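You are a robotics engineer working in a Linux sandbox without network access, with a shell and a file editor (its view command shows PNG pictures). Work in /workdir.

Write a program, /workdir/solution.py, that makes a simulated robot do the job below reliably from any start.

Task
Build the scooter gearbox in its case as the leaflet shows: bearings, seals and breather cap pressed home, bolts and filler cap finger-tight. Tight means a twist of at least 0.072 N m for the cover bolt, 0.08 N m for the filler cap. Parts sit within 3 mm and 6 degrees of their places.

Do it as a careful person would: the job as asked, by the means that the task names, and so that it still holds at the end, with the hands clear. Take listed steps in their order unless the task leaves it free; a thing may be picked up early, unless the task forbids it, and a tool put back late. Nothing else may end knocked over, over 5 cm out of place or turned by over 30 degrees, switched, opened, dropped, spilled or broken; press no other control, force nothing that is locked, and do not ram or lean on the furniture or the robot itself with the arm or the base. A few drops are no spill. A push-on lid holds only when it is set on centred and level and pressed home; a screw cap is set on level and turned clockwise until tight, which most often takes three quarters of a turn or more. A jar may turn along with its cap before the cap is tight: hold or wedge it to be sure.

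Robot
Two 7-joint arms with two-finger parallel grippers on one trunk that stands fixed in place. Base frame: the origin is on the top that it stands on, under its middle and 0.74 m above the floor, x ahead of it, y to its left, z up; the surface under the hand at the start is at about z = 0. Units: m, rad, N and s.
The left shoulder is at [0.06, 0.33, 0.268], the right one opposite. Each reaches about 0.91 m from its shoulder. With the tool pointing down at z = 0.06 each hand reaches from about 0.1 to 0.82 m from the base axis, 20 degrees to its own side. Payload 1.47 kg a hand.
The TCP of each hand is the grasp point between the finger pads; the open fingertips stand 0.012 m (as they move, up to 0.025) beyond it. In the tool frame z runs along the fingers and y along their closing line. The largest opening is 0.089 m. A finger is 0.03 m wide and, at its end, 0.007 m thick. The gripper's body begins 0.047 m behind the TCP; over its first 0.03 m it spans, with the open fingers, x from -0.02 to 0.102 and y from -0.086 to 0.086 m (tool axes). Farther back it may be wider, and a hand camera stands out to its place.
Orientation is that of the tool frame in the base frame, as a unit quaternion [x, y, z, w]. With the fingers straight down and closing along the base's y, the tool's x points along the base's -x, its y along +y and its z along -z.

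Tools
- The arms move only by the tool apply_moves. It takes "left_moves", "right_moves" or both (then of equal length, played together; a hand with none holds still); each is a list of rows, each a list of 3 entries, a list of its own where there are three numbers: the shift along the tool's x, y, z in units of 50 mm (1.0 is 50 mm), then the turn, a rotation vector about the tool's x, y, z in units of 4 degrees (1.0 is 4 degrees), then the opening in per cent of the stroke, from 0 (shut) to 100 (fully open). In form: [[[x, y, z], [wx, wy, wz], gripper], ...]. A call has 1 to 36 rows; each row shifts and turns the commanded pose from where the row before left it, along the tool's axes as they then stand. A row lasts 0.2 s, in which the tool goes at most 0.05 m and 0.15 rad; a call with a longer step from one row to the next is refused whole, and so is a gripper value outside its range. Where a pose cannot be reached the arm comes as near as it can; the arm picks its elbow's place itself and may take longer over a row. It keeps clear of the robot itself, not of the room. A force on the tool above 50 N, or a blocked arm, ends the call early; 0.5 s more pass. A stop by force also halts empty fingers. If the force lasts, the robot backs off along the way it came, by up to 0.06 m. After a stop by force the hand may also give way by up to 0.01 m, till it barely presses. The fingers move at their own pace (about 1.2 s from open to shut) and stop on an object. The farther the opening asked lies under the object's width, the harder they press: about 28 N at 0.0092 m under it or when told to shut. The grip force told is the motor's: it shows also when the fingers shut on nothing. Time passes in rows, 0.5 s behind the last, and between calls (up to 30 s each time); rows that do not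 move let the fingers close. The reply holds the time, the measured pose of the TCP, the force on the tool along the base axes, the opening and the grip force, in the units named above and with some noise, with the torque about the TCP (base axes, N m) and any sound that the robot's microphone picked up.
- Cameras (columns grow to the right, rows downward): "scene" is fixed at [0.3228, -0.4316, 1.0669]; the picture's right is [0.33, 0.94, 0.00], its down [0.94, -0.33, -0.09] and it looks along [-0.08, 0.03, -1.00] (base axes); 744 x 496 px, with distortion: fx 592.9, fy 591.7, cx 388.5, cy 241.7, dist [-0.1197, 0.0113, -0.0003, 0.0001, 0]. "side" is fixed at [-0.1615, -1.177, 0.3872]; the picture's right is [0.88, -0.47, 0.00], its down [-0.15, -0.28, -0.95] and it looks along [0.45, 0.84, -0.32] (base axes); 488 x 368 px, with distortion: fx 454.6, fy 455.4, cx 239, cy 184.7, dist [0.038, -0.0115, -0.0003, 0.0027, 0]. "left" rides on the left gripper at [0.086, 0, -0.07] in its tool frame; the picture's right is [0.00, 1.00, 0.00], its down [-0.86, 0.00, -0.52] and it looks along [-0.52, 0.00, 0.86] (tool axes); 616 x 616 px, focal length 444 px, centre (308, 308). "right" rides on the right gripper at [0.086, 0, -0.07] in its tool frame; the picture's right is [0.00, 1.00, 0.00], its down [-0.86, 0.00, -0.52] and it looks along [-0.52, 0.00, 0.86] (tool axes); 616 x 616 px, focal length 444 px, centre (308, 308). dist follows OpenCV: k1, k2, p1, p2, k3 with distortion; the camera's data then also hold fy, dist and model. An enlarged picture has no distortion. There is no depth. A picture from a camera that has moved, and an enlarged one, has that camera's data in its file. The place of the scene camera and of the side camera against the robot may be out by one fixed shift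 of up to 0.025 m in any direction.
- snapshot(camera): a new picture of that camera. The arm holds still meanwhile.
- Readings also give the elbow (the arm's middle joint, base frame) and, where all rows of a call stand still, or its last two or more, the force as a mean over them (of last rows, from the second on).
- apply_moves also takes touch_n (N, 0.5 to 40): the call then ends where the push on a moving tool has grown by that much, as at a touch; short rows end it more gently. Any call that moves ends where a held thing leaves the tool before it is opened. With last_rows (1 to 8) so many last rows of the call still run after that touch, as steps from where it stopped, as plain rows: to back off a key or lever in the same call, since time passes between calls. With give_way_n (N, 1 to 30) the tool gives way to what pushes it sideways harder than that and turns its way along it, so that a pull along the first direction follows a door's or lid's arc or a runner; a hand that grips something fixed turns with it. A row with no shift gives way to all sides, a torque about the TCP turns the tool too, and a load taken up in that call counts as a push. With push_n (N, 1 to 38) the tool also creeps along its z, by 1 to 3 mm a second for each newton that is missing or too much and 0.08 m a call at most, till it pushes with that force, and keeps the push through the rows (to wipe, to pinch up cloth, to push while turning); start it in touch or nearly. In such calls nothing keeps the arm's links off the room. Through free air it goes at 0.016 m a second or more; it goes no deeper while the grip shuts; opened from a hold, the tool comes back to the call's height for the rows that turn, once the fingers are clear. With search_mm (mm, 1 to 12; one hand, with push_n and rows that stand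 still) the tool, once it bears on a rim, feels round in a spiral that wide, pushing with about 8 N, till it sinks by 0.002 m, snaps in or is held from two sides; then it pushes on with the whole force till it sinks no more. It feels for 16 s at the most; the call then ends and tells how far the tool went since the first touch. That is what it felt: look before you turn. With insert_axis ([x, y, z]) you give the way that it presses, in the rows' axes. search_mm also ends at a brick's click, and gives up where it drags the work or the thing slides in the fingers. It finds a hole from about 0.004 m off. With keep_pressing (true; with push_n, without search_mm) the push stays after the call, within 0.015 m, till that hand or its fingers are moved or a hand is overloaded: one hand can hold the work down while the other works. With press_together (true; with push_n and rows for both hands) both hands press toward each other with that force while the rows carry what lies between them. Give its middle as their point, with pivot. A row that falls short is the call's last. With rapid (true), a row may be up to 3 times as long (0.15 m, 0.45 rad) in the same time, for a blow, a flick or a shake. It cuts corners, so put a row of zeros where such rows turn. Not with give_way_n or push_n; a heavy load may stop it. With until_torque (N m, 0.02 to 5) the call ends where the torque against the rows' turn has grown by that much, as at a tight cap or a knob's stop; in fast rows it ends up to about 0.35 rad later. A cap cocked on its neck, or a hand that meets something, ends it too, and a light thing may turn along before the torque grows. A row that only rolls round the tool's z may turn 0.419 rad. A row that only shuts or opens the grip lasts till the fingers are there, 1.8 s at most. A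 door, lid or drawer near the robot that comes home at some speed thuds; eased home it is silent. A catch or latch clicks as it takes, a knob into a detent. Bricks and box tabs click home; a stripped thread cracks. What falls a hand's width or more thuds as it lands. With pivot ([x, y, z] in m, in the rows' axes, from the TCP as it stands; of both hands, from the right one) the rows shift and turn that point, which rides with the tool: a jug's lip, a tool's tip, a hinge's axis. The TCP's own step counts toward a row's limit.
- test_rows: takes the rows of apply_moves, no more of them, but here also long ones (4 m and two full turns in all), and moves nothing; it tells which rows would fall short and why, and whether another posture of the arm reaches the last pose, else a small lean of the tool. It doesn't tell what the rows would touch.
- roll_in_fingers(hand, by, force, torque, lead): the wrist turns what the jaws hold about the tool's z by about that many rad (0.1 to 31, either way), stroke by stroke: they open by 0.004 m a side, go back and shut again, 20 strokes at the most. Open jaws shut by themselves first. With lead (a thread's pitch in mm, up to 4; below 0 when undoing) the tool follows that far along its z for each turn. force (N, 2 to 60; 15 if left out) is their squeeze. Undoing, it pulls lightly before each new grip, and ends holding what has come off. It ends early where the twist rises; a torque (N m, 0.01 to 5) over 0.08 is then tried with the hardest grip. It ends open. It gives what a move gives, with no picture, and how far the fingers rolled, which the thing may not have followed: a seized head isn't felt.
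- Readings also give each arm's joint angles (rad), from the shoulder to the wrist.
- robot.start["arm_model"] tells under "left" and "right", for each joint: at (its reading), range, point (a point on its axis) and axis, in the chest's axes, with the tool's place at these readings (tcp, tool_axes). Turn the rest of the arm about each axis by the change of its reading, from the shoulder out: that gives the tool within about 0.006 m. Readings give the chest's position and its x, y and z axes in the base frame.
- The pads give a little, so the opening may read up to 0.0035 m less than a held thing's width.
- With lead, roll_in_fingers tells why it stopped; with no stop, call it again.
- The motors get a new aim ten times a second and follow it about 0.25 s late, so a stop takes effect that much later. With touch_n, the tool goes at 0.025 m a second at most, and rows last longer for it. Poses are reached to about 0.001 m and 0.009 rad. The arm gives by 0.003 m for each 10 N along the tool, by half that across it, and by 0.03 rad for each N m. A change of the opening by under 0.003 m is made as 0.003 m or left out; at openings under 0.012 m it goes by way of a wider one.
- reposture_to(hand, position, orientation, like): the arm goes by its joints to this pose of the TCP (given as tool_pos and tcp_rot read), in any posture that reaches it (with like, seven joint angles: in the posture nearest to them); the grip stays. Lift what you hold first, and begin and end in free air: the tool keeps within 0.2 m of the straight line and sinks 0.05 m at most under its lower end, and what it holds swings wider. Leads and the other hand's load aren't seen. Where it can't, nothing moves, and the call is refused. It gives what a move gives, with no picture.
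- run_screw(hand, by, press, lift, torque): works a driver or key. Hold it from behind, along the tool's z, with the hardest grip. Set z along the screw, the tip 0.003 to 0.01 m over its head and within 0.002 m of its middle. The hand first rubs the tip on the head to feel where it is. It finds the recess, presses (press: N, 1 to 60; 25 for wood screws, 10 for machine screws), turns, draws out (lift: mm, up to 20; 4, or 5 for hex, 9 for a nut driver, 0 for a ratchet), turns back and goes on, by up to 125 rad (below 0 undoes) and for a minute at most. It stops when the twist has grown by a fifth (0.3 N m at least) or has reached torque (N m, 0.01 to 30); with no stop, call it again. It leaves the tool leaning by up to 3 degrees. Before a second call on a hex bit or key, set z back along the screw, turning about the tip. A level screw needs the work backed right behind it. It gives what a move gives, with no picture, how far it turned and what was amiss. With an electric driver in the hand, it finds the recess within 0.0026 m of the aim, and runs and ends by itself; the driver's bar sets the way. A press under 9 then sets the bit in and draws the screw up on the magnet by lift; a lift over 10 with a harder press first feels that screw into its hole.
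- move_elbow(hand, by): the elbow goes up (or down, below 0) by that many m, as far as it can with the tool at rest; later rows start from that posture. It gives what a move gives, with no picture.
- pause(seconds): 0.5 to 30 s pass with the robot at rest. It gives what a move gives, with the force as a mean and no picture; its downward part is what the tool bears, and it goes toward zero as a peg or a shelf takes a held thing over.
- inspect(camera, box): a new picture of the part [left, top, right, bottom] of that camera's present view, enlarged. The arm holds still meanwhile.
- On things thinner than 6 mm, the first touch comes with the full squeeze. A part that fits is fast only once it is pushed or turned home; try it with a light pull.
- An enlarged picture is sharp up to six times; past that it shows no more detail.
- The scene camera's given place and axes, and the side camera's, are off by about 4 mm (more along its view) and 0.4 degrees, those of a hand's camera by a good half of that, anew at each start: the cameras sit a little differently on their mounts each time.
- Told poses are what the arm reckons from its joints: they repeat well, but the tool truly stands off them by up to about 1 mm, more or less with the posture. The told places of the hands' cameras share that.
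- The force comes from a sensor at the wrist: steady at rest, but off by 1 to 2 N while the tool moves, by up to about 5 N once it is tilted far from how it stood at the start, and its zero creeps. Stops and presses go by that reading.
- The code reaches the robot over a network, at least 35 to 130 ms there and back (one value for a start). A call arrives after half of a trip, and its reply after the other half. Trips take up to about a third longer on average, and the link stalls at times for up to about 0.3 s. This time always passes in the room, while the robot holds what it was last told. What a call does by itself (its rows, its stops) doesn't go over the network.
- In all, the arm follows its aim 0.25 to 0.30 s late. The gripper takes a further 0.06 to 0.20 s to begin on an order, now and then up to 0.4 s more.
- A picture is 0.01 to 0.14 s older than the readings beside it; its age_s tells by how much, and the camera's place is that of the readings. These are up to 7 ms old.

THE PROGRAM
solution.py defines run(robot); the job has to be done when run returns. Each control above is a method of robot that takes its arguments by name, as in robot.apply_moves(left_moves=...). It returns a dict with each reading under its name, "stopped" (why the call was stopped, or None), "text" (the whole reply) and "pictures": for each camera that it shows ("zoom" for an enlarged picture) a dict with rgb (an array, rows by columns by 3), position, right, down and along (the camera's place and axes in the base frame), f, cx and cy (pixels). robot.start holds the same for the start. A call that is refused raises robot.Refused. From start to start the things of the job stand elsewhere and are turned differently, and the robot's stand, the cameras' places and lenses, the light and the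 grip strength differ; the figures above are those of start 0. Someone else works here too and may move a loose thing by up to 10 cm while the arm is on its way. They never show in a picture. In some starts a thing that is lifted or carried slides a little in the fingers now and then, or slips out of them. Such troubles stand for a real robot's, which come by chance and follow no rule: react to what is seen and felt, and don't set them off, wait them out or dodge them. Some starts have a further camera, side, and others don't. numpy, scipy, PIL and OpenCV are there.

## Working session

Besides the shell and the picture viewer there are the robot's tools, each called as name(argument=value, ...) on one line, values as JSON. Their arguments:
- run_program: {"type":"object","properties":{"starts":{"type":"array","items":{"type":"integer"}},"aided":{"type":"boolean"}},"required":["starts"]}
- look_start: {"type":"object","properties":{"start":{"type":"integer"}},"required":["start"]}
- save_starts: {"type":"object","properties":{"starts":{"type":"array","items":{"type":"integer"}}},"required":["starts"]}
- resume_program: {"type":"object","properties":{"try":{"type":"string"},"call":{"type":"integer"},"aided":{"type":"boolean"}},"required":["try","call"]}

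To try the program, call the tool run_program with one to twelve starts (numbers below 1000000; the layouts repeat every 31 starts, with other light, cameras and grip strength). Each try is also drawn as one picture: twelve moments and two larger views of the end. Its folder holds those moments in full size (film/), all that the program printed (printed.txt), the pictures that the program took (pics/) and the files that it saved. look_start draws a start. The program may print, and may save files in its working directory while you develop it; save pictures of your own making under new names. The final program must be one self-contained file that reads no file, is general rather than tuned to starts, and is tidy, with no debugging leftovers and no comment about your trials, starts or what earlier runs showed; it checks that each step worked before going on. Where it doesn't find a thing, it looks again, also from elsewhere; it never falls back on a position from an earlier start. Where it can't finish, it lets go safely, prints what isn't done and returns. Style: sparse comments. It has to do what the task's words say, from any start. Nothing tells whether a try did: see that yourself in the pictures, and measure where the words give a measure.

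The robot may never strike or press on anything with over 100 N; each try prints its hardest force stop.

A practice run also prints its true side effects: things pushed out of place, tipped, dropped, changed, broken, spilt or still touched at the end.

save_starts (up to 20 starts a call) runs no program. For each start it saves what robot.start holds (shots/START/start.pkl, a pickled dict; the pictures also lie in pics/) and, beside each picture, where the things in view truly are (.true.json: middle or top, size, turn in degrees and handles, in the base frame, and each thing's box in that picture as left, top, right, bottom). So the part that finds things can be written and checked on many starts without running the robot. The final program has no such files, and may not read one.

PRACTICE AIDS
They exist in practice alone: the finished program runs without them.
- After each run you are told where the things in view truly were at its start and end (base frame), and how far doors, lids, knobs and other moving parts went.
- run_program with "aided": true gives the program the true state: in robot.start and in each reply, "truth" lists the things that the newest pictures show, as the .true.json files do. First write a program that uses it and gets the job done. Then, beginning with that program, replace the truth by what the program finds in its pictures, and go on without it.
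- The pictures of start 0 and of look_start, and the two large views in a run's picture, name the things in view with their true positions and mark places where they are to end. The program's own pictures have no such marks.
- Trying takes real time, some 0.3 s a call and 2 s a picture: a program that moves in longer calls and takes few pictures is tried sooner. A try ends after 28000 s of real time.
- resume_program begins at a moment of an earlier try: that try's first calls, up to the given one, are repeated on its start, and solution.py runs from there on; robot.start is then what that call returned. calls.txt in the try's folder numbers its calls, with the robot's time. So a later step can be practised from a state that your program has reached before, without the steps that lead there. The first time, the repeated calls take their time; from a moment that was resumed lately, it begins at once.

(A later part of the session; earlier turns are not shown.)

run_program(starts=[0,5,9,12,20,21,26,119], aided=true)

```text
start 0: the program ran to its end; ended at 33 s after 35 calls; force stops 0; side effects: none; picture: runs/008_start0/film.png
truly, at the start (base frame, m): input shaft middle [0.417, -0.317, 0.047], turned -87.0 degrees; countershaft middle [0.422, -0.402, 0.032], turned -87.0 degrees; output shaft middle [0.427, -0.487, 0.052], turned -87.0 degrees; final gear middle [0.273, -0.648, 0.011], turned -94.0 degrees; thrust washer middle [0.386, -0.597, 0.015], turned -106.0 degrees; hollow dowel middle [0.116, -0.6, 0.009], turned -68.0 degrees; hollow dowel middle [0.203, -0.604, 0.009], turned -57.0 degrees; case gasket middle [0.375, -0.154, 0.013], turned -97.0 degrees; gearbox cover middle [0.176, -0.138, 0.009], turned -68.0 degrees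; small ball bearing middle [0.156, -0.641, 0.005], turned -98.0 degrees; medium ball bearing middle [0.157, -0.718, 0.006], turned -82.0 degrees; large ball bearing middle [0.07, -0.696, 0.006], turned -77.0 degrees; cover bolt middle [0.448, -0.548, 0.018], turned -88.0 degrees; cover bolt middle [0.45, -0.584, 0.018], turned -88.0 degrees; cover bolt middle [0.451, -0.62, 0.018], turned -88.0 degrees; cover bolt middle [0.452, -0.656, 0.018], turned -88.0 degrees
truly, at the end (base frame, m): input shaft middle [0.417, -0.317, 0.047], turned -87.0 degrees; countershaft middle [0.422, -0.402, 0.032], turned -87.0 degrees; output shaft middle [0.427, -0.487, 0.052], turned -87.0 degrees; final gear middle [0.273, -0.648, 0.011], turned -94.0 degrees; thrust washer middle [0.386, -0.597, 0.015], turned -106.0 degrees; hollow dowel middle [0.116, -0.6, 0.009], turned -68.0 degrees; hollow dowel middle [0.203, -0.604, 0.009], turned -57.0 degrees; case gasket middle [0.375, -0.154, 0.013], turned -97.0 degrees; gearbox cover middle [0.176, -0.138, 0.009], turned -68.0 degrees; small ball bearing middle [0.156, -0.641, 0.005], turned -98.0 degrees; medium ball bearing middle [0.157, -0.718, 0.006], turned -82.0 degrees; large ball bearing middle [0.07, -0.696, 0.006], turned -77.0 degrees; cover bolt middle [0.448, -0.548, 0.018], turned -88.0 degrees; cover bolt middle [0.45, -0.584, 0.018], turned -88.0 degrees; cover bolt middle [0.451, -0.62, 0.018], turned -88.0 degrees; cover bolt middle [0.452, -0.656, 0.018], turned -88.0 degrees
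[ 150. -670.  260.] [ 150. -670.  260.]
[ 420. -670.  260.] [ 420. -670.  260.]
[ 350. -390.  260.] [ 350. -390.  260.]
[ 380. -122.  260.] [ 380. -122.  260.]
[ 140. -150.  260.] [ 140. -150.  260.]
['stopped', 'text', '2.05 times; it has an f, cx and cy of its own', 'truth', 'pictures'] 2.05 times; it has an f, cx and cy of its own
real 26.26038885116577 03:30:19

start 5: the program ran to its end; ended at 35 s after 35 calls; force stops 0; side effects: none; picture: runs/008_start5/film.png
truly, at the start (base frame, m): input shaft middle [0.41, -0.347, 0.047], turned -96.0 degrees; countershaft middle [0.401, -0.432, 0.032], turned -96.0 degrees; output shaft middle [0.393, -0.517, 0.052], turned -96.0 degrees; final gear middle [0.249, -0.641, 0.011], turned -70.0 degrees; thrust washer middle [0.349, -0.602, 0.015], turned -86.0 degrees; hollow dowel middle [0.213, -0.725, 0.009], turned -108.0 degrees; hollow dowel middle [0.286, -0.723, 0.009], turned -74.0 degrees; case gasket middle [0.361, -0.119, 0.013], turned -79.0 degrees; gearbox cover middle [0.18, -0.164, 0.009], turned -93.0 degrees; small ball bearing middle [0.023, -0.497, 0.005], turned -113.0 degrees; medium ball bearing middle [0.127, -0.682, 0.006], turned -116.0 degrees; large ball bearing middle [0.054, -0.651, 0.006], turned -65.0 degrees; cover bolt middle [0.415, -0.602, 0.018], turned -89.0 degrees; cover bolt middle [0.415, -0.638, 0.018], turned -89.0 degrees; cover bolt middle [0.416, -0.674, 0.018], turned -89.0 degrees; cover bolt middle [0.417, -0.71, 0.018], turned -89.0 degrees
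truly, at the end (base frame, m): input shaft middle [0.41, -0.347, 0.047], turned -96.0 degrees; countershaft middle [0.401, -0.432, 0.032], turned -96.0 degrees; output shaft middle [0.393, -0.517, 0.052], turned -96.0 degrees; final gear middle [0.249, -0.641, 0.011], turned -70.0 degrees; thrust washer middle [0.349, -0.602, 0.015], turned -86.0 degrees; hollow dowel middle [0.213, -0.725, 0.009], turned -108.0 degrees; hollow dowel middle [0.286, -0.723, 0.009], turned -74.0 degrees; case gasket middle [0.361, -0.119, 0.013], turned -79.0 degrees; gearbox cover middle [0.18, -0.164, 0.009], turned -93.0 degrees; small ball bearing middle [0.023, -0.497, 0.005], turned -113.0 degrees; medium ball bearing middle [0.127, -0.682, 0.006], turned -116.0 degrees; large ball bearing middle [0.054, -0.651, 0.006], turned -65.0 degrees; cover bolt middle [0.415, -0.602, 0.018], turned -89.0 degrees; cover bolt middle [0.415, -0.638, 0.018], turned -89.0 degrees; cover bolt middle [0.416, -0.674, 0.018], turned -89.0 degrees; cover bolt middle [0.417, -0.71, 0.018], turned -89.0 degrees
[ 150. -670.  260.] [ 150. -670.  260.]
[ 420. -670.  260.] [ 420. -670.  260.]
[ 350. -390.  260.] [ 350. -390.  260.]
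[ 380. -121.  260.] [ 380. -122.  260.]
[ 140. -150.  260.] [ 140. -150.  260.]
['stopped', 'text', '2.05 times; it has an f, cx and cy of its own', 'truth', 'pictures'] 2.05 times; it has an f, cx and cy of its own
real 26.580639362335205 03:30:19

start 9: the program ran to its end; ended at 31 s after 35 calls; force stops 0; side effects: none; picture: runs/008_start9/film.png
truly, at the start (base frame, m): input shaft middle [0.444, -0.337, 0.047], turned -90.0 degrees; countershaft middle [0.445, -0.422, 0.032], turned -90.0 degrees; output shaft middle [0.445, -0.507, 0.052], turned -90.0 degrees; final gear middle [0.3, -0.619, 0.011], turned -102.0 degrees; thrust washer middle [0.399, -0.598, 0.015], turned -83.0 degrees; hollow dowel middle [0.211, -0.641, 0.009], turned -95.0 degrees; hollow dowel middle [0.196, -0.739, 0.009], turned -59.0 degrees; case gasket middle [0.384, -0.112, 0.013], turned -88.0 degrees; gearbox cover middle [0.174, -0.143, 0.009], turned -54.0 degrees; small ball bearing middle [0.181, -0.529, 0.005], turned -101.0 degrees; medium ball bearing middle [0.074, -0.544, 0.006], turned -120.0 degrees; large ball bearing middle [0.13, -0.679, 0.006], turned -89.0 degrees; cover bolt middle [0.482, -0.631, 0.018], turned -80.0 degrees; cover bolt middle [0.489, -0.666, 0.018], turned -80.0 degrees; cover bolt middle [0.495, -0.702, 0.018], turned -80.0 degrees; cover bolt middle [0.501, -0.737, 0.018], turned -80.0 degrees
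truly, at the end (base frame, m): input shaft middle [0.444, -0.337, 0.047], turned -90.0 degrees; countershaft middle [0.445, -0.422, 0.032], turned -90.0 degrees; output shaft middle [0.445, -0.507, 0.052], turned -90.0 degrees; final gear middle [0.3, -0.619, 0.011], turned -102.0 degrees; thrust washer middle [0.399, -0.598, 0.015], turned -83.0 degrees; hollow dowel middle [0.211, -0.641, 0.009], turned -95.0 degrees; hollow dowel middle [0.196, -0.739, 0.009], turned -59.0 degrees; case gasket middle [0.384, -0.112, 0.013], turned -88.0 degrees; gearbox cover middle [0.174, -0.143, 0.009], turned -54.0 degrees; small ball bearing middle [0.181, -0.529, 0.005], turned -101.0 degrees; medium ball bearing middle [0.074, -0.544, 0.006], turned -120.0 degrees; large ball bearing middle [0.13, -0.679, 0.006], turned -89.0 degrees; cover bolt middle [0.482, -0.631, 0.018], turned -80.0 degrees; cover bolt middle [0.489, -0.666, 0.018], turned -80.0 degrees; cover bolt middle [0.495, -0.702, 0.018], turned -80.0 degrees; cover bolt middle [0.501, -0.737, 0.018], turned -80.0 degrees
[ 150. -670.  260.] [ 150. -670.  260.]
[ 420. -670.  261.] [ 420. -670.  260.]
[ 350. -390.  260.] [ 350. -390.  260.]
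[ 380. -122.  260.] [ 380. -122.  260.]
[ 140. -150.  260.] [ 140. -150.  260.]
['stopped', 'text', '2.05 times; it has an f, cx and cy of its own', 'truth', 'pictures'] 2.05 times; it has an f, cx and cy of its own
real 25.364481687545776 03:30:05

start 12: the program ran to its end; ended at 33 s after 35 calls; force stops 0; side effects: none; picture: runs/008_start12/film.png
truly, at the start (base frame, m): input shaft middle [0.427, -0.325, 0.047], turned -70.0 degrees; countershaft middle [0.455, -0.405, 0.032], turned -70.0 degrees; output shaft middle [0.483, -0.486, 0.052], turned -70.0 degrees; final gear middle [0.312, -0.645, 0.011], turned -82.0 degrees; thrust washer middle [0.405, -0.594, 0.015], turned -88.0 degrees; hollow dowel middle [0.293, -0.728, 0.009], turned -90.0 degrees; hollow dowel middle [0.231, -0.741, 0.009], turned -90.0 degrees; case gasket middle [0.424, -0.123, 0.013], turned -99.0 degrees; gearbox cover middle [0.144, -0.16, 0.009], turned -79.0 degrees; small ball bearing middle [0.227, -0.61, 0.005], turned -64.0 degrees; medium ball bearing middle [0.078, -0.566, 0.006], turned -56.0 degrees; large ball bearing middle [0.122, -0.693, 0.006], turned -123.0 degrees; cover bolt middle [0.457, -0.61, 0.018], turned -90.0 degrees; cover bolt middle [0.456, -0.646, 0.018], turned -90.0 degrees; cover bolt middle [0.456, -0.682, 0.018], turned -90.0 degrees; cover bolt middle [0.456, -0.718, 0.018], turned -90.0 degrees
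truly, at the end (base frame, m): input shaft middle [0.427, -0.325, 0.047], turned -70.0 degrees; countershaft middle [0.455, -0.405, 0.032], turned -70.0 degrees; output shaft middle [0.483, -0.486, 0.052], turned -70.0 degrees; final gear middle [0.312, -0.645, 0.011], turned -82.0 degrees; thrust washer middle [0.405, -0.594, 0.015], turned -88.0 degrees; hollow dowel middle [0.293, -0.728, 0.009], turned -90.0 degrees; hollow dowel middle [0.231, -0.741, 0.009], turned -90.0 degrees; case gasket middle [0.424, -0.123, 0.013], turned -99.0 degrees; gearbox cover middle [0.144, -0.16, 0.009], turned -79.0 degrees; small ball bearing middle [0.227, -0.61, 0.005], turned -64.0 degrees; medium ball bearing middle [0.078, -0.566, 0.006], turned -56.0 degrees; large ball bearing middle [0.122, -0.693, 0.006], turned -123.0 degrees; cover bolt middle [0.457, -0.61, 0.018], turned -90.0 degrees; cover bolt middle [0.456, -0.646, 0.018], turned -90.0 degrees; cover bolt middle [0.456, -0.682, 0.018], turned -90.0 degrees; cover bolt middle [0.456, -0.718, 0.018], turned -90.0 degrees
[ 150. -670.  260.] [ 150. -670.  260.]
[ 420. -670.  260.] [ 420. -670.  260.]
[ 350. -390.  260.] [ 350. -390.  260.]
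[ 380. -121.  260.] [ 380. -122.  260.]
[ 141. -150.  260.] [ 140. -150.  260.]
['stopped', 'text', '2.05 times; it has an f, cx and cy of its own', 'truth', 'pictures'] 2.05 times; it has an f, cx and cy of its own
real 25.720648765563965 03:30:05

start 20: the program ran to its end; ended at 33 s after 35 calls; force stops 0; side effects: none; picture: runs/008_start20/film.png
truly, at the start (base frame, m): input shaft middle [0.439, -0.358, 0.047], turned -116.0 degrees; countershaft middle [0.402, -0.435, 0.032], turned -116.0 degrees; output shaft middle [0.365, -0.511, 0.052], turned -116.0 degrees; final gear middle [0.265, -0.65, 0.011], turned -89.0 degrees; thrust washer middle [0.359, -0.601, 0.015], turned -82.0 degrees; hollow dowel middle [0.178, -0.614, 0.009], turned -112.0 degrees; hollow dowel middle [0.181, -0.736, 0.009], turned -91.0 degrees; case gasket middle [0.395, -0.177, 0.013], turned -89.0 degrees; gearbox cover middle [0.213, -0.134, 0.009], turned -99.0 degrees; small ball bearing middle [0.102, -0.501, 0.005], turned -117.0 degrees; medium ball bearing middle [0.032, -0.605, 0.006], turned -70.0 degrees; large ball bearing middle [0.056, -0.745, 0.006], turned -114.0 degrees; cover bolt middle [0.426, -0.635, 0.018], turned -78.0 degrees; cover bolt middle [0.433, -0.67, 0.018], turned -78.0 degrees; cover bolt middle [0.441, -0.706, 0.018], turned -78.0 degrees; cover bolt middle [0.448, -0.741, 0.018], turned -78.0 degrees
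truly, at the end (base frame, m): input shaft middle [0.439, -0.358, 0.047], turned -116.0 degrees; countershaft middle [0.402, -0.435, 0.032], turned -116.0 degrees; output shaft middle [0.365, -0.511, 0.052], turned -116.0 degrees; final gear middle [0.265, -0.65, 0.011], turned -89.0 degrees; thrust washer middle [0.359, -0.601, 0.015], turned -82.0 degrees; hollow dowel middle [0.178, -0.614, 0.009], turned -112.0 degrees; hollow dowel middle [0.181, -0.736, 0.009], turned -91.0 degrees; case gasket middle [0.395, -0.177, 0.013], turned -89.0 degrees; gearbox cover middle [0.213, -0.134, 0.009], turned -99.0 degrees; small ball bearing middle [0.102, -0.501, 0.005], turned -117.0 degrees; medium ball bearing middle [0.032, -0.605, 0.006], turned -70.0 degrees; large ball bearing middle [0.056, -0.745, 0.006], turned -114.0 degrees; cover bolt middle [0.426, -0.635, 0.018], turned -78.0 degrees; cover bolt middle [0.433, -0.67, 0.018], turned -78.0 degrees; cover bolt middle [0.441, -0.706, 0.018], turned -78.0 degrees; cover bolt middle [0.448, -0.741, 0.018], turned -78.0 degrees
[ 150. -670.  260.] [ 150. -670.  260.]
[ 420. -670.  260.] [ 420. -670.  260.]
[ 350. -390.  260.] [ 350. -390.  260.]
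[ 380. -122.  260.] [ 380. -122.  260.]
[ 140. -150.  260.] [ 140. -150.  260.]
['stopped', 'text', '2.05 times; it has an f, cx and cy of its own', 'truth', 'pictures'] 2.05 times; it has an f, cx and cy of its own
real 25.78647232055664 03:30:19

start 21: the program ran to its end; ended at 30 s after 35 calls; force stops 0; side effects: none; picture: runs/008_start21/film.png
truly, at the start (base frame, m): input shaft middle [0.465, -0.36, 0.047], turned -97.0 degrees; countershaft middle [0.455, -0.444, 0.032], turned -97.0 degrees; output shaft middle [0.445, -0.529, 0.052], turned -97.0 degrees; final gear middle [0.315, -0.63, 0.011], turned -100.0 degrees; thrust washer middle [0.403, -0.601, 0.015], turned -93.0 degrees; hollow dowel middle [0.207, -0.625, 0.009], turned -102.0 degrees; hollow dowel middle [0.243, -0.639, 0.009], turned -82.0 degrees; case gasket middle [0.47, -0.136, 0.013], turned -96.0 degrees; gearbox cover middle [0.22, -0.135, 0.009], turned -125.0 degrees; small ball bearing middle [0.142, -0.499, 0.005], turned -98.0 degrees; medium ball bearing middle [0.097, -0.58, 0.006], turned -99.0 degrees; large ball bearing middle [0.222, -0.757, 0.006], turned -115.0 degrees; cover bolt middle [0.463, -0.615, 0.018], turned -76.0 degrees; cover bolt middle [0.471, -0.65, 0.018], turned -76.0 degrees; cover bolt middle [0.48, -0.685, 0.018], turned -76.0 degrees; cover bolt middle [0.489, -0.72, 0.018], turned -76.0 degrees
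truly, at the end (base frame, m): input shaft middle [0.465, -0.36, 0.047], turned -97.0 degrees; countershaft middle [0.455, -0.444, 0.032], turned -97.0 degrees; output shaft middle [0.445, -0.529, 0.052], turned -97.0 degrees; final gear middle [0.315, -0.63, 0.011], turned -100.0 degrees; thrust washer middle [0.403, -0.601, 0.015], turned -93.0 degrees; hollow dowel middle [0.207, -0.625, 0.009], turned -102.0 degrees; hollow dowel middle [0.243, -0.639, 0.009], turned -82.0 degrees; case gasket middle [0.47, -0.136, 0.013], turned -96.0 degrees; gearbox cover middle [0.22, -0.135, 0.009], turned -125.0 degrees; small ball bearing middle [0.142, -0.499, 0.005], turned -98.0 degrees; medium ball bearing middle [0.097, -0.58, 0.006], turned -99.0 degrees; large ball bearing middle [0.222, -0.757, 0.006], turned -115.0 degrees; cover bolt middle [0.463, -0.615, 0.018], turned -76.0 degrees; cover bolt middle [0.471, -0.65, 0.018], turned -76.0 degrees; cover bolt middle [0.48, -0.685, 0.018], turned -76.0 degrees; cover bolt middle [0.489, -0.72, 0.018], turned -76.0 degrees
[ 150. -670.  260.] [ 150. -670.  260.]
[ 420. -670.  260.] [ 420. -670.  260.]
[ 350. -390.  260.] [ 350. -390.  260.]
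[ 380. -122.  260.] [ 380. -122.  260.]
[ 140. -150.  260.] [ 140. -150.  260.]
['stopped', 'text', '2.05 times; it has an f, cx and cy of its own', 'truth', 'pictures'] 2.05 times; it has an f, cx and cy of its own
real 24.55208969116211 03:30:03

start 26: the program ran to its end; ended at 35 s after 35 calls; force stops 0; side effects: none; picture: runs/008_start26/film.png
truly, at the start (base frame, m): input shaft middle [0.476, -0.312, 0.047], turned -98.0 degrees; countershaft middle [0.463, -0.396, 0.032], turned -98.0 degrees; output shaft middle [0.451, -0.48, 0.052], turned -98.0 degrees; final gear middle [0.287, -0.617, 0.011], turned -77.0 degrees; thrust washer middle [0.425, -0.566, 0.015], turned -71.0 degrees; hollow dowel middle [0.22, -0.716, 0.009], turned -84.0 degrees; hollow dowel middle [0.269, -0.72, 0.009], turned -92.0 degrees; case gasket middle [0.446, -0.171, 0.013], turned -90.0 degrees; gearbox cover middle [0.175, -0.173, 0.009], turned -87.0 degrees; small ball bearing middle [0.152, -0.599, 0.005], turned -94.0 degrees; medium ball bearing middle [0.153, -0.67, 0.006], turned -59.0 degrees; large ball bearing middle [0.144, -0.751, 0.006], turned -116.0 degrees; cover bolt middle [0.467, -0.663, 0.018], turned -81.0 degrees; cover bolt middle [0.473, -0.699, 0.018], turned -81.0 degrees; cover bolt middle [0.479, -0.734, 0.018], turned -81.0 degrees; cover bolt middle [0.485, -0.77, 0.018], turned -81.0 degrees
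truly, at the end (base frame, m): input shaft middle [0.476, -0.312, 0.047], turned -98.0 degrees; countershaft middle [0.463, -0.396, 0.032], turned -98.0 degrees; output shaft middle [0.451, -0.48, 0.052], turned -98.0 degrees; final gear middle [0.287, -0.617, 0.011], turned -77.0 degrees; thrust washer middle [0.425, -0.566, 0.015], turned -71.0 degrees; hollow dowel middle [0.22, -0.716, 0.009], turned -84.0 degrees; hollow dowel middle [0.269, -0.72, 0.009], turned -92.0 degrees; case gasket middle [0.446, -0.171, 0.013], turned -90.0 degrees; gearbox cover middle [0.175, -0.173, 0.009], turned -87.0 degrees; small ball bearing middle [0.152, -0.599, 0.005], turned -94.0 degrees; medium ball bearing middle [0.153, -0.67, 0.006], turned -59.0 degrees; large ball bearing middle [0.144, -0.751, 0.006], turned -116.0 degrees; cover bolt middle [0.467, -0.663, 0.018], turned -81.0 degrees; cover bolt middle [0.473, -0.699, 0.018], turned -81.0 degrees; cover bolt middle [0.479, -0.734, 0.018], turned -81.0 degrees; cover bolt middle [0.485, -0.77, 0.018], turned -81.0 degrees
[ 150. -671.  260.] [ 150. -670.  260.]
[ 420. -670.  260.] [ 420. -670.  260.]
[ 350. -390.  260.] [ 350. -390.  260.]
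[ 380. -122.  260.] [ 380. -122.  260.]
[ 140. -150.  260.] [ 140. -150.  260.]
['stopped', 'text', '2.05 times; it has an f, cx and cy of its own', 'truth', 'pictures'] 2.05 times; it has an f, cx and cy of its own
real 26.627504587173462 03:30:06

start 119: the program ran to its end; ended at 34 s after 35 calls; force stops 0; side effects: none; picture: runs/008_start119/film.png
truly, at the start (base frame, m): input shaft middle [0.476, -0.312, 0.047], turned -98.0 degrees; countershaft middle [0.463, -0.396, 0.032], turned -98.0 degrees; output shaft middle [0.451, -0.48, 0.052], turned -98.0 degrees; final gear middle [0.287, -0.617, 0.011], turned -77.0 degrees; thrust washer middle [0.425, -0.566, 0.015], turned -71.0 degrees; hollow dowel middle [0.22, -0.716, 0.009], turned -84.0 degrees; hollow dowel middle [0.269, -0.72, 0.009], turned -92.0 degrees; case gasket middle [0.446, -0.171, 0.013], turned -90.0 degrees; gearbox cover middle [0.175, -0.173, 0.009], turned -87.0 degrees; small ball bearing middle [0.152, -0.599, 0.005], turned -94.0 degrees; medium ball bearing middle [0.153, -0.67, 0.006], turned -59.0 degrees; large ball bearing middle [0.144, -0.751, 0.006], turned -116.0 degrees; cover bolt middle [0.467, -0.663, 0.018], turned -81.0 degrees; cover bolt middle [0.473, -0.699, 0.018], turned -81.0 degrees; cover bolt middle [0.479, -0.734, 0.018], turned -81.0 degrees; cover bolt middle [0.485, -0.77, 0.018], turned -81.0 degrees
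truly, at the end (base frame, m): input shaft middle [0.476, -0.312, 0.047], turned -98.0 degrees; countershaft middle [0.463, -0.396, 0.032], turned -98.0 degrees; output shaft middle [0.451, -0.48, 0.052], turned -98.0 degrees; final gear middle [0.287, -0.617, 0.011], turned -77.0 degrees; thrust washer middle [0.425, -0.566, 0.015], turned -71.0 degrees; hollow dowel middle [0.22, -0.716, 0.009], turned -84.0 degrees; hollow dowel middle [0.269, -0.72, 0.009], turned -92.0 degrees; case gasket middle [0.446, -0.171, 0.013], turned -90.0 degrees; gearbox cover middle [0.175, -0.173, 0.009], turned -87.0 degrees; small ball bearing middle [0.152, -0.599, 0.005], turned -94.0 degrees; medium ball bearing middle [0.153, -0.67, 0.006], turned -59.0 degrees; large ball bearing middle [0.144, -0.751, 0.006], turned -116.0 degrees; cover bolt middle [0.467, -0.663, 0.018], turned -81.0 degrees; cover bolt middle [0.473, -0.699, 0.018], turned -81.0 degrees; cover bolt middle [0.479, -0.734, 0.018], turned -81.0 degrees; cover bolt middle [0.485, -0.77, 0.018], turned -81.0 degrees
[ 150. -670.  260.] [ 150. -670.  260.]
[ 420. -670.  260.] [ 420. -670.  260.]
[ 350. -390.  260.] [ 350. -390.  260.]
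[ 380. -122.  260.] [ 380. -122.  260.]
[ 140. -150.  260.] [ 140. -150.  260.]
['stopped', 'text', '2.05 times; it has an f, cx and cy of its own', 'truth', 'pictures'] 2.05 times; it has an f, cx and cy of its own
real 25.912804126739502 03:30:19
```

```bash
cd /workdir; ls runs; tail -qn1 runs/0{08,09,1?}_*/printed.txt; cat runs/008*/printed.txt | cut -c1-600; ls runs/008*/pics | grep png | tr '\n' ' '
```

```text
003_start0
004_start0
005_start0
006_start0
007_start0
008_start0
008_start119
008_start12
008_start20
008_start21
008_start26
008_start5
008_start9
real 26.26038885116577 03:30:19
real 25.912804126739502 03:30:19
real 25.720648765563965 03:30:05
real 25.78647232055664 03:30:19
real 24.55208969116211 03:30:03
real 26.627504587173462 03:30:06
real 26.580639362335205 03:30:19
real 25.364481687545776 03:30:05
[ 150. -670.  260.] [ 150. -670.  260.]
[ 420. -670.  260.] [ 420. -670.  260.]
[ 350. -390.  260.] [ 350. -390.  260.]
[ 380. -122.  260.] [ 380. -122.  260.]
[ 140. -150.  260.] [ 140. -150.  260.]
['stopped', 'text', '2.05 times; it has an f, cx and cy of its own', 'truth', 'pictures'] 2.05 times; it has an f, cx and cy of its own
real 26.26038885116577 03:30:19
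[ 150. -670.  260.] [ 150. -670.  260.]
[ 420. -670.  260.] [ 420. -670.  260.]
[ 350. -390.  260.] [ 350. -390.  260.]
[ 380. -122.  260.] [ 380. -122.  260.]
[ 140. -150.  260.] [ 140. -150.  260.]
['stopped', 'text', '2.05 times; it has an f, cx and cy of its own', 'truth', 'pictures'] 2.05 times; it has an f, cx and cy of its own
real 25.912804126739502 03:30:19
[ 150. -670.  260.] [ 150. -670.  260.]
[ 420. -670.  260.] [ 420. -670.  260.]
[ 350. -390.  260.] [ 350. -390.  260.]
[ 380. -121.  260.] [ 380. -122.  260.]
[ 141. -150.  260.] [ 140. -150.  260.]
['stopped', 'text', '2.05 times; it has an f, cx and cy of its own', 'truth', 'pictures'] 2.05 times; it has an f, cx and cy of its own
real 25.720648765563965 03:30:05
[ 150. -670.  260.] [ 150. -670.  260.]
[ 420. -670.  260.] [ 420. -670.  260.]
[ 350. -390.  260.] [ 350. -390.  260.]
[ 380. -122.  260.] [ 380. -122.  260.]
[ 140. -150.  260.] [ 140. -150.  260.]
['stopped', 'text', '2.05 times; it has an f, cx and cy of its own', 'truth', 'pictures'] 2.05 times; it has an f, cx and cy of its own
real 25.78647232055664 03:30:19
[ 150. -670.  260.] [ 150. -670.  260.]
[ 420. -670.  260.] [ 420. -670.  260.]
[ 350. -390.  260.] [ 350. -390.  260.]
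[ 380. -122.  260.] [ 380. -122.  260.]
[ 140. -150.  260.] [ 140. -150.  260.]
['stopped', 'text', '2.05 times; it has an f, cx and cy of its own', 'truth', 'pictures'] 2.05 times; it has an f, cx and cy of its own
real 24.55208969116211 03:30:03
[ 150. -671.  260.] [ 150. -670.  260.]
[ 420. -670.  260.] [ 420. -670.  260.]
[ 350. -390.  260.] [ 350. -390.  260.]
[ 380. -122.  260.] [ 380. -122.  260.]
[ 140. -150.  260.] [ 140. -150.  260.]
['stopped', 'text', '2.05 times; it has an f, cx and cy of its own', 'truth', 'pictures'] 2.05 times; it has an f, cx and cy of its own
real 26.627504587173462 03:30:06
[ 150. -670.  260.] [ 150. -670.  260.]
[ 420. -670.  260.] [ 420. -670.  260.]
[ 350. -390.  260.] [ 350. -390.  260.]
[ 380. -121.  260.] [ 380. -122.  260.]
[ 140. -150.  260.] [ 140. -150.  260.]
['stopped', 'text', '2.05 times; it has an f, cx and cy of its own', 'truth', 'pictures'] 2.05 times; it has an f, cx and cy of its own
real 26.580639362335205 03:30:19
[ 150. -670.  260.] [ 150. -670.  260.]
[ 420. -670.  261.] [ 420. -670.  260.]
[ 350. -390.  260.] [ 350. -390.  260.]
[ 380. -122.  260.] [ 380. -122.  260.]
[ 140. -150.  260.] [ 140. -150.  260.]
['stopped', 'text', '2.05 times; it has an f, cx and cy of its own', 'truth', 'pictures'] 2.05 times; it has an f, cx and cy of its own
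real 25.364481687545776 03:30:05
000_left.png 000_right.png 000_scene.png 000_side.png 006_zoom.png 007_zoom.png 010_zoom.png 011_zoom.png 015_zoom.png 016_zoom.png 019_zoom.png 020_zoom.png 024_zoom.png 025_zoom.png 026_zoom.png 029_right.png 033_right.png 036_right.png 040_right.png 000_left.png 000_right.png 000_scene.png 000_side.png 006_zoom.png 007_zoom.png 010_zoom.png 011_zoom.png 015_zoom.png 016_zoom.png 020_zoom.png 021_zoom.png 024_zoom.png 025_zoom.png 026_zoom.png 030_right.png 033_right.png 037_right.png 040_right.png 000_left.png 000_right.png 000_scene.png 000_side.png 006_zoom.png 007_zoom.png 010_zoom.png 011_zoom.png 015_zoom.png 016_zoom.png 019_zoom.png 020_zoom.png 024_zoom.png 025_zoom.png 026_zoom.png 029_right.png 033_right.png 036_right.png 040_right.png 000_left.png 000_right.png 000_scene.png 000_side.png 006_zoom.png 007_zoom.png 010_zoom.png 011_zoom.png 015_zoom.png 016_zoom.png 019_zoom.png 020_zoom.png 024_zoom.png 025_zoom.png 026_zoom.png 029_right.png 033_right.png 036_right.png 040_right.png 000_left.png 000_right.png 000_scene.png 000_side.png 006_zoom.png 007_zoom.png 010_zoom.png 011_zoom.png 015_zoom.png 016_zoom.png 019_zoom.png 020_zoom.png 024_zoom.png 025_zoom.png 026_zoom.png 029_right.png 033_right.png 036_right.png 040_right.png 000_left.png 000_right.png 000_scene.png 000_side.png 006_zoom.png 007_zoom.png 010_zoom.png 012_zoom.png 015_zoom.png 016_zoom.png 020_zoom.png 021_zoom.png 024_zoom.png 025_zoom.png 026_zoom.png 030_right.png 033_right.png 037_right.png 040_right.png 000_left.png 000_right.png 000_scene.png 000_side.png 006_zoom.png 007_zoom.png 011_zoom.png 012_zoom.png 015_zoom.png 016_zoom.png 020_zoom.png 021_zoom.png 024_zoom.png 025_zoom.png 026_zoom.png 030_right.png 033_right.png 037_right.png 040_right.png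 000_left.png 000_right.png 000_scene.png 000_side.png 006_zoom.png 007_zoom.png 010_zoom.png 011_zoom.png 015_zoom.png 016_zoom.png 019_zoom.png 020_zoom.png 024_zoom.png 025_zoom.png 026_zoom.png 029_right.png 033_right.png 036_right.png 040_right.png tail: cannot open 'runs/009_*/printed.txt' for reading: No such file or directory
tail: cannot open 'runs/01?_*/printed.txt' for reading: No such file or directory
```

```bash
cd /workdir; ls; ls src dev runs; cat src/a_head.py src/b_parts.py
```

```text
dev
pics
runs
shots
solution.py
src
start0
dev:
base0.py
case_fit.pkl
g1.py
g2.py
g3.py
g4.py
geo.py
mont.py
rect.py

runs:
003_start0
004_start0
005_start0
006_start0
007_start0
008_start0
008_start119
008_start12
008_start20
008_start21
008_start26
008_start5
008_start9

src:
a_head.py
b_parts.py
c_vision.py
d_hand.py
"""Builds the scooter gearbox with the right hand, in the order of the leaflet.

Lengths are in mm and angles in rad. Poses are 4 x 4 matrices in the robot's base frame.
"""
from dataclasses import dataclass, field

import cv2
import numpy as np
from scipy import ndimage
from scipy.spatial.transform import Rotation

DEG = np.pi / 180


class Trouble(Exception):
    """A step did not work this time."""


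class GiveUp(Exception):
    """The job cannot go on."""


# Poses

def pose(xyz=(0, 0, 0), turn=(0, 0, 0)):
    matrix = np.eye(4)
    matrix[:3, :3] = Rotation.from_rotvec(turn).as_matrix()
    matrix[:3, 3] = xyz
    return matrix


def level(x, y, z, yaw=0.0):
    return pose((x, y, z), (0, 0, yaw))


def upright(x, y, z, yaw, pitch=0.0):
    """Tool pose with the fingers down; the camera looks towards the bearing yaw."""
    return level(x, y, z, yaw) @ pose(turn=(0, np.pi - pitch, 0))


def carry(matrix, points):
    return np.asarray(points, float) @ matrix[:3, :3].T + matrix[:3, 3]


def inverse(matrix):
    return np.linalg.inv(matrix)


def yaw_of(matrix):
    return np.arctan2(-matrix[0, 1], matrix[1, 1])


def tilt_of(matrix):
    return np.arccos(min(1.0, abs(matrix[2, 2])))


def wrap(angle, period=2 * np.pi):
    return (angle + period / 2) % period - period / 2


def distance(a, b):
    return float(np.hypot(a[0] - b[0], a[1] - b[1]))


# Shapes. An edge point is x, y, z, its outward normal, and the side from which it shows (0: any, 1: near, -1: far).

def circle(radius, z, x=0.0, y=0.0, side=0):
    angles = np.linspace(0, 2 * np.pi, int(np.clip(5 * radius, 24, 80)), endpoint=False)
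    c, s = np.cos(angles), np.sin(angles)
    return np.c_[x + radius * c, y + radius * s, z + 0 * c, c, s, side + 0 * c]


def rings(z, *radii):
    return np.vstack([circle(radius, z) for radius in radii])
```

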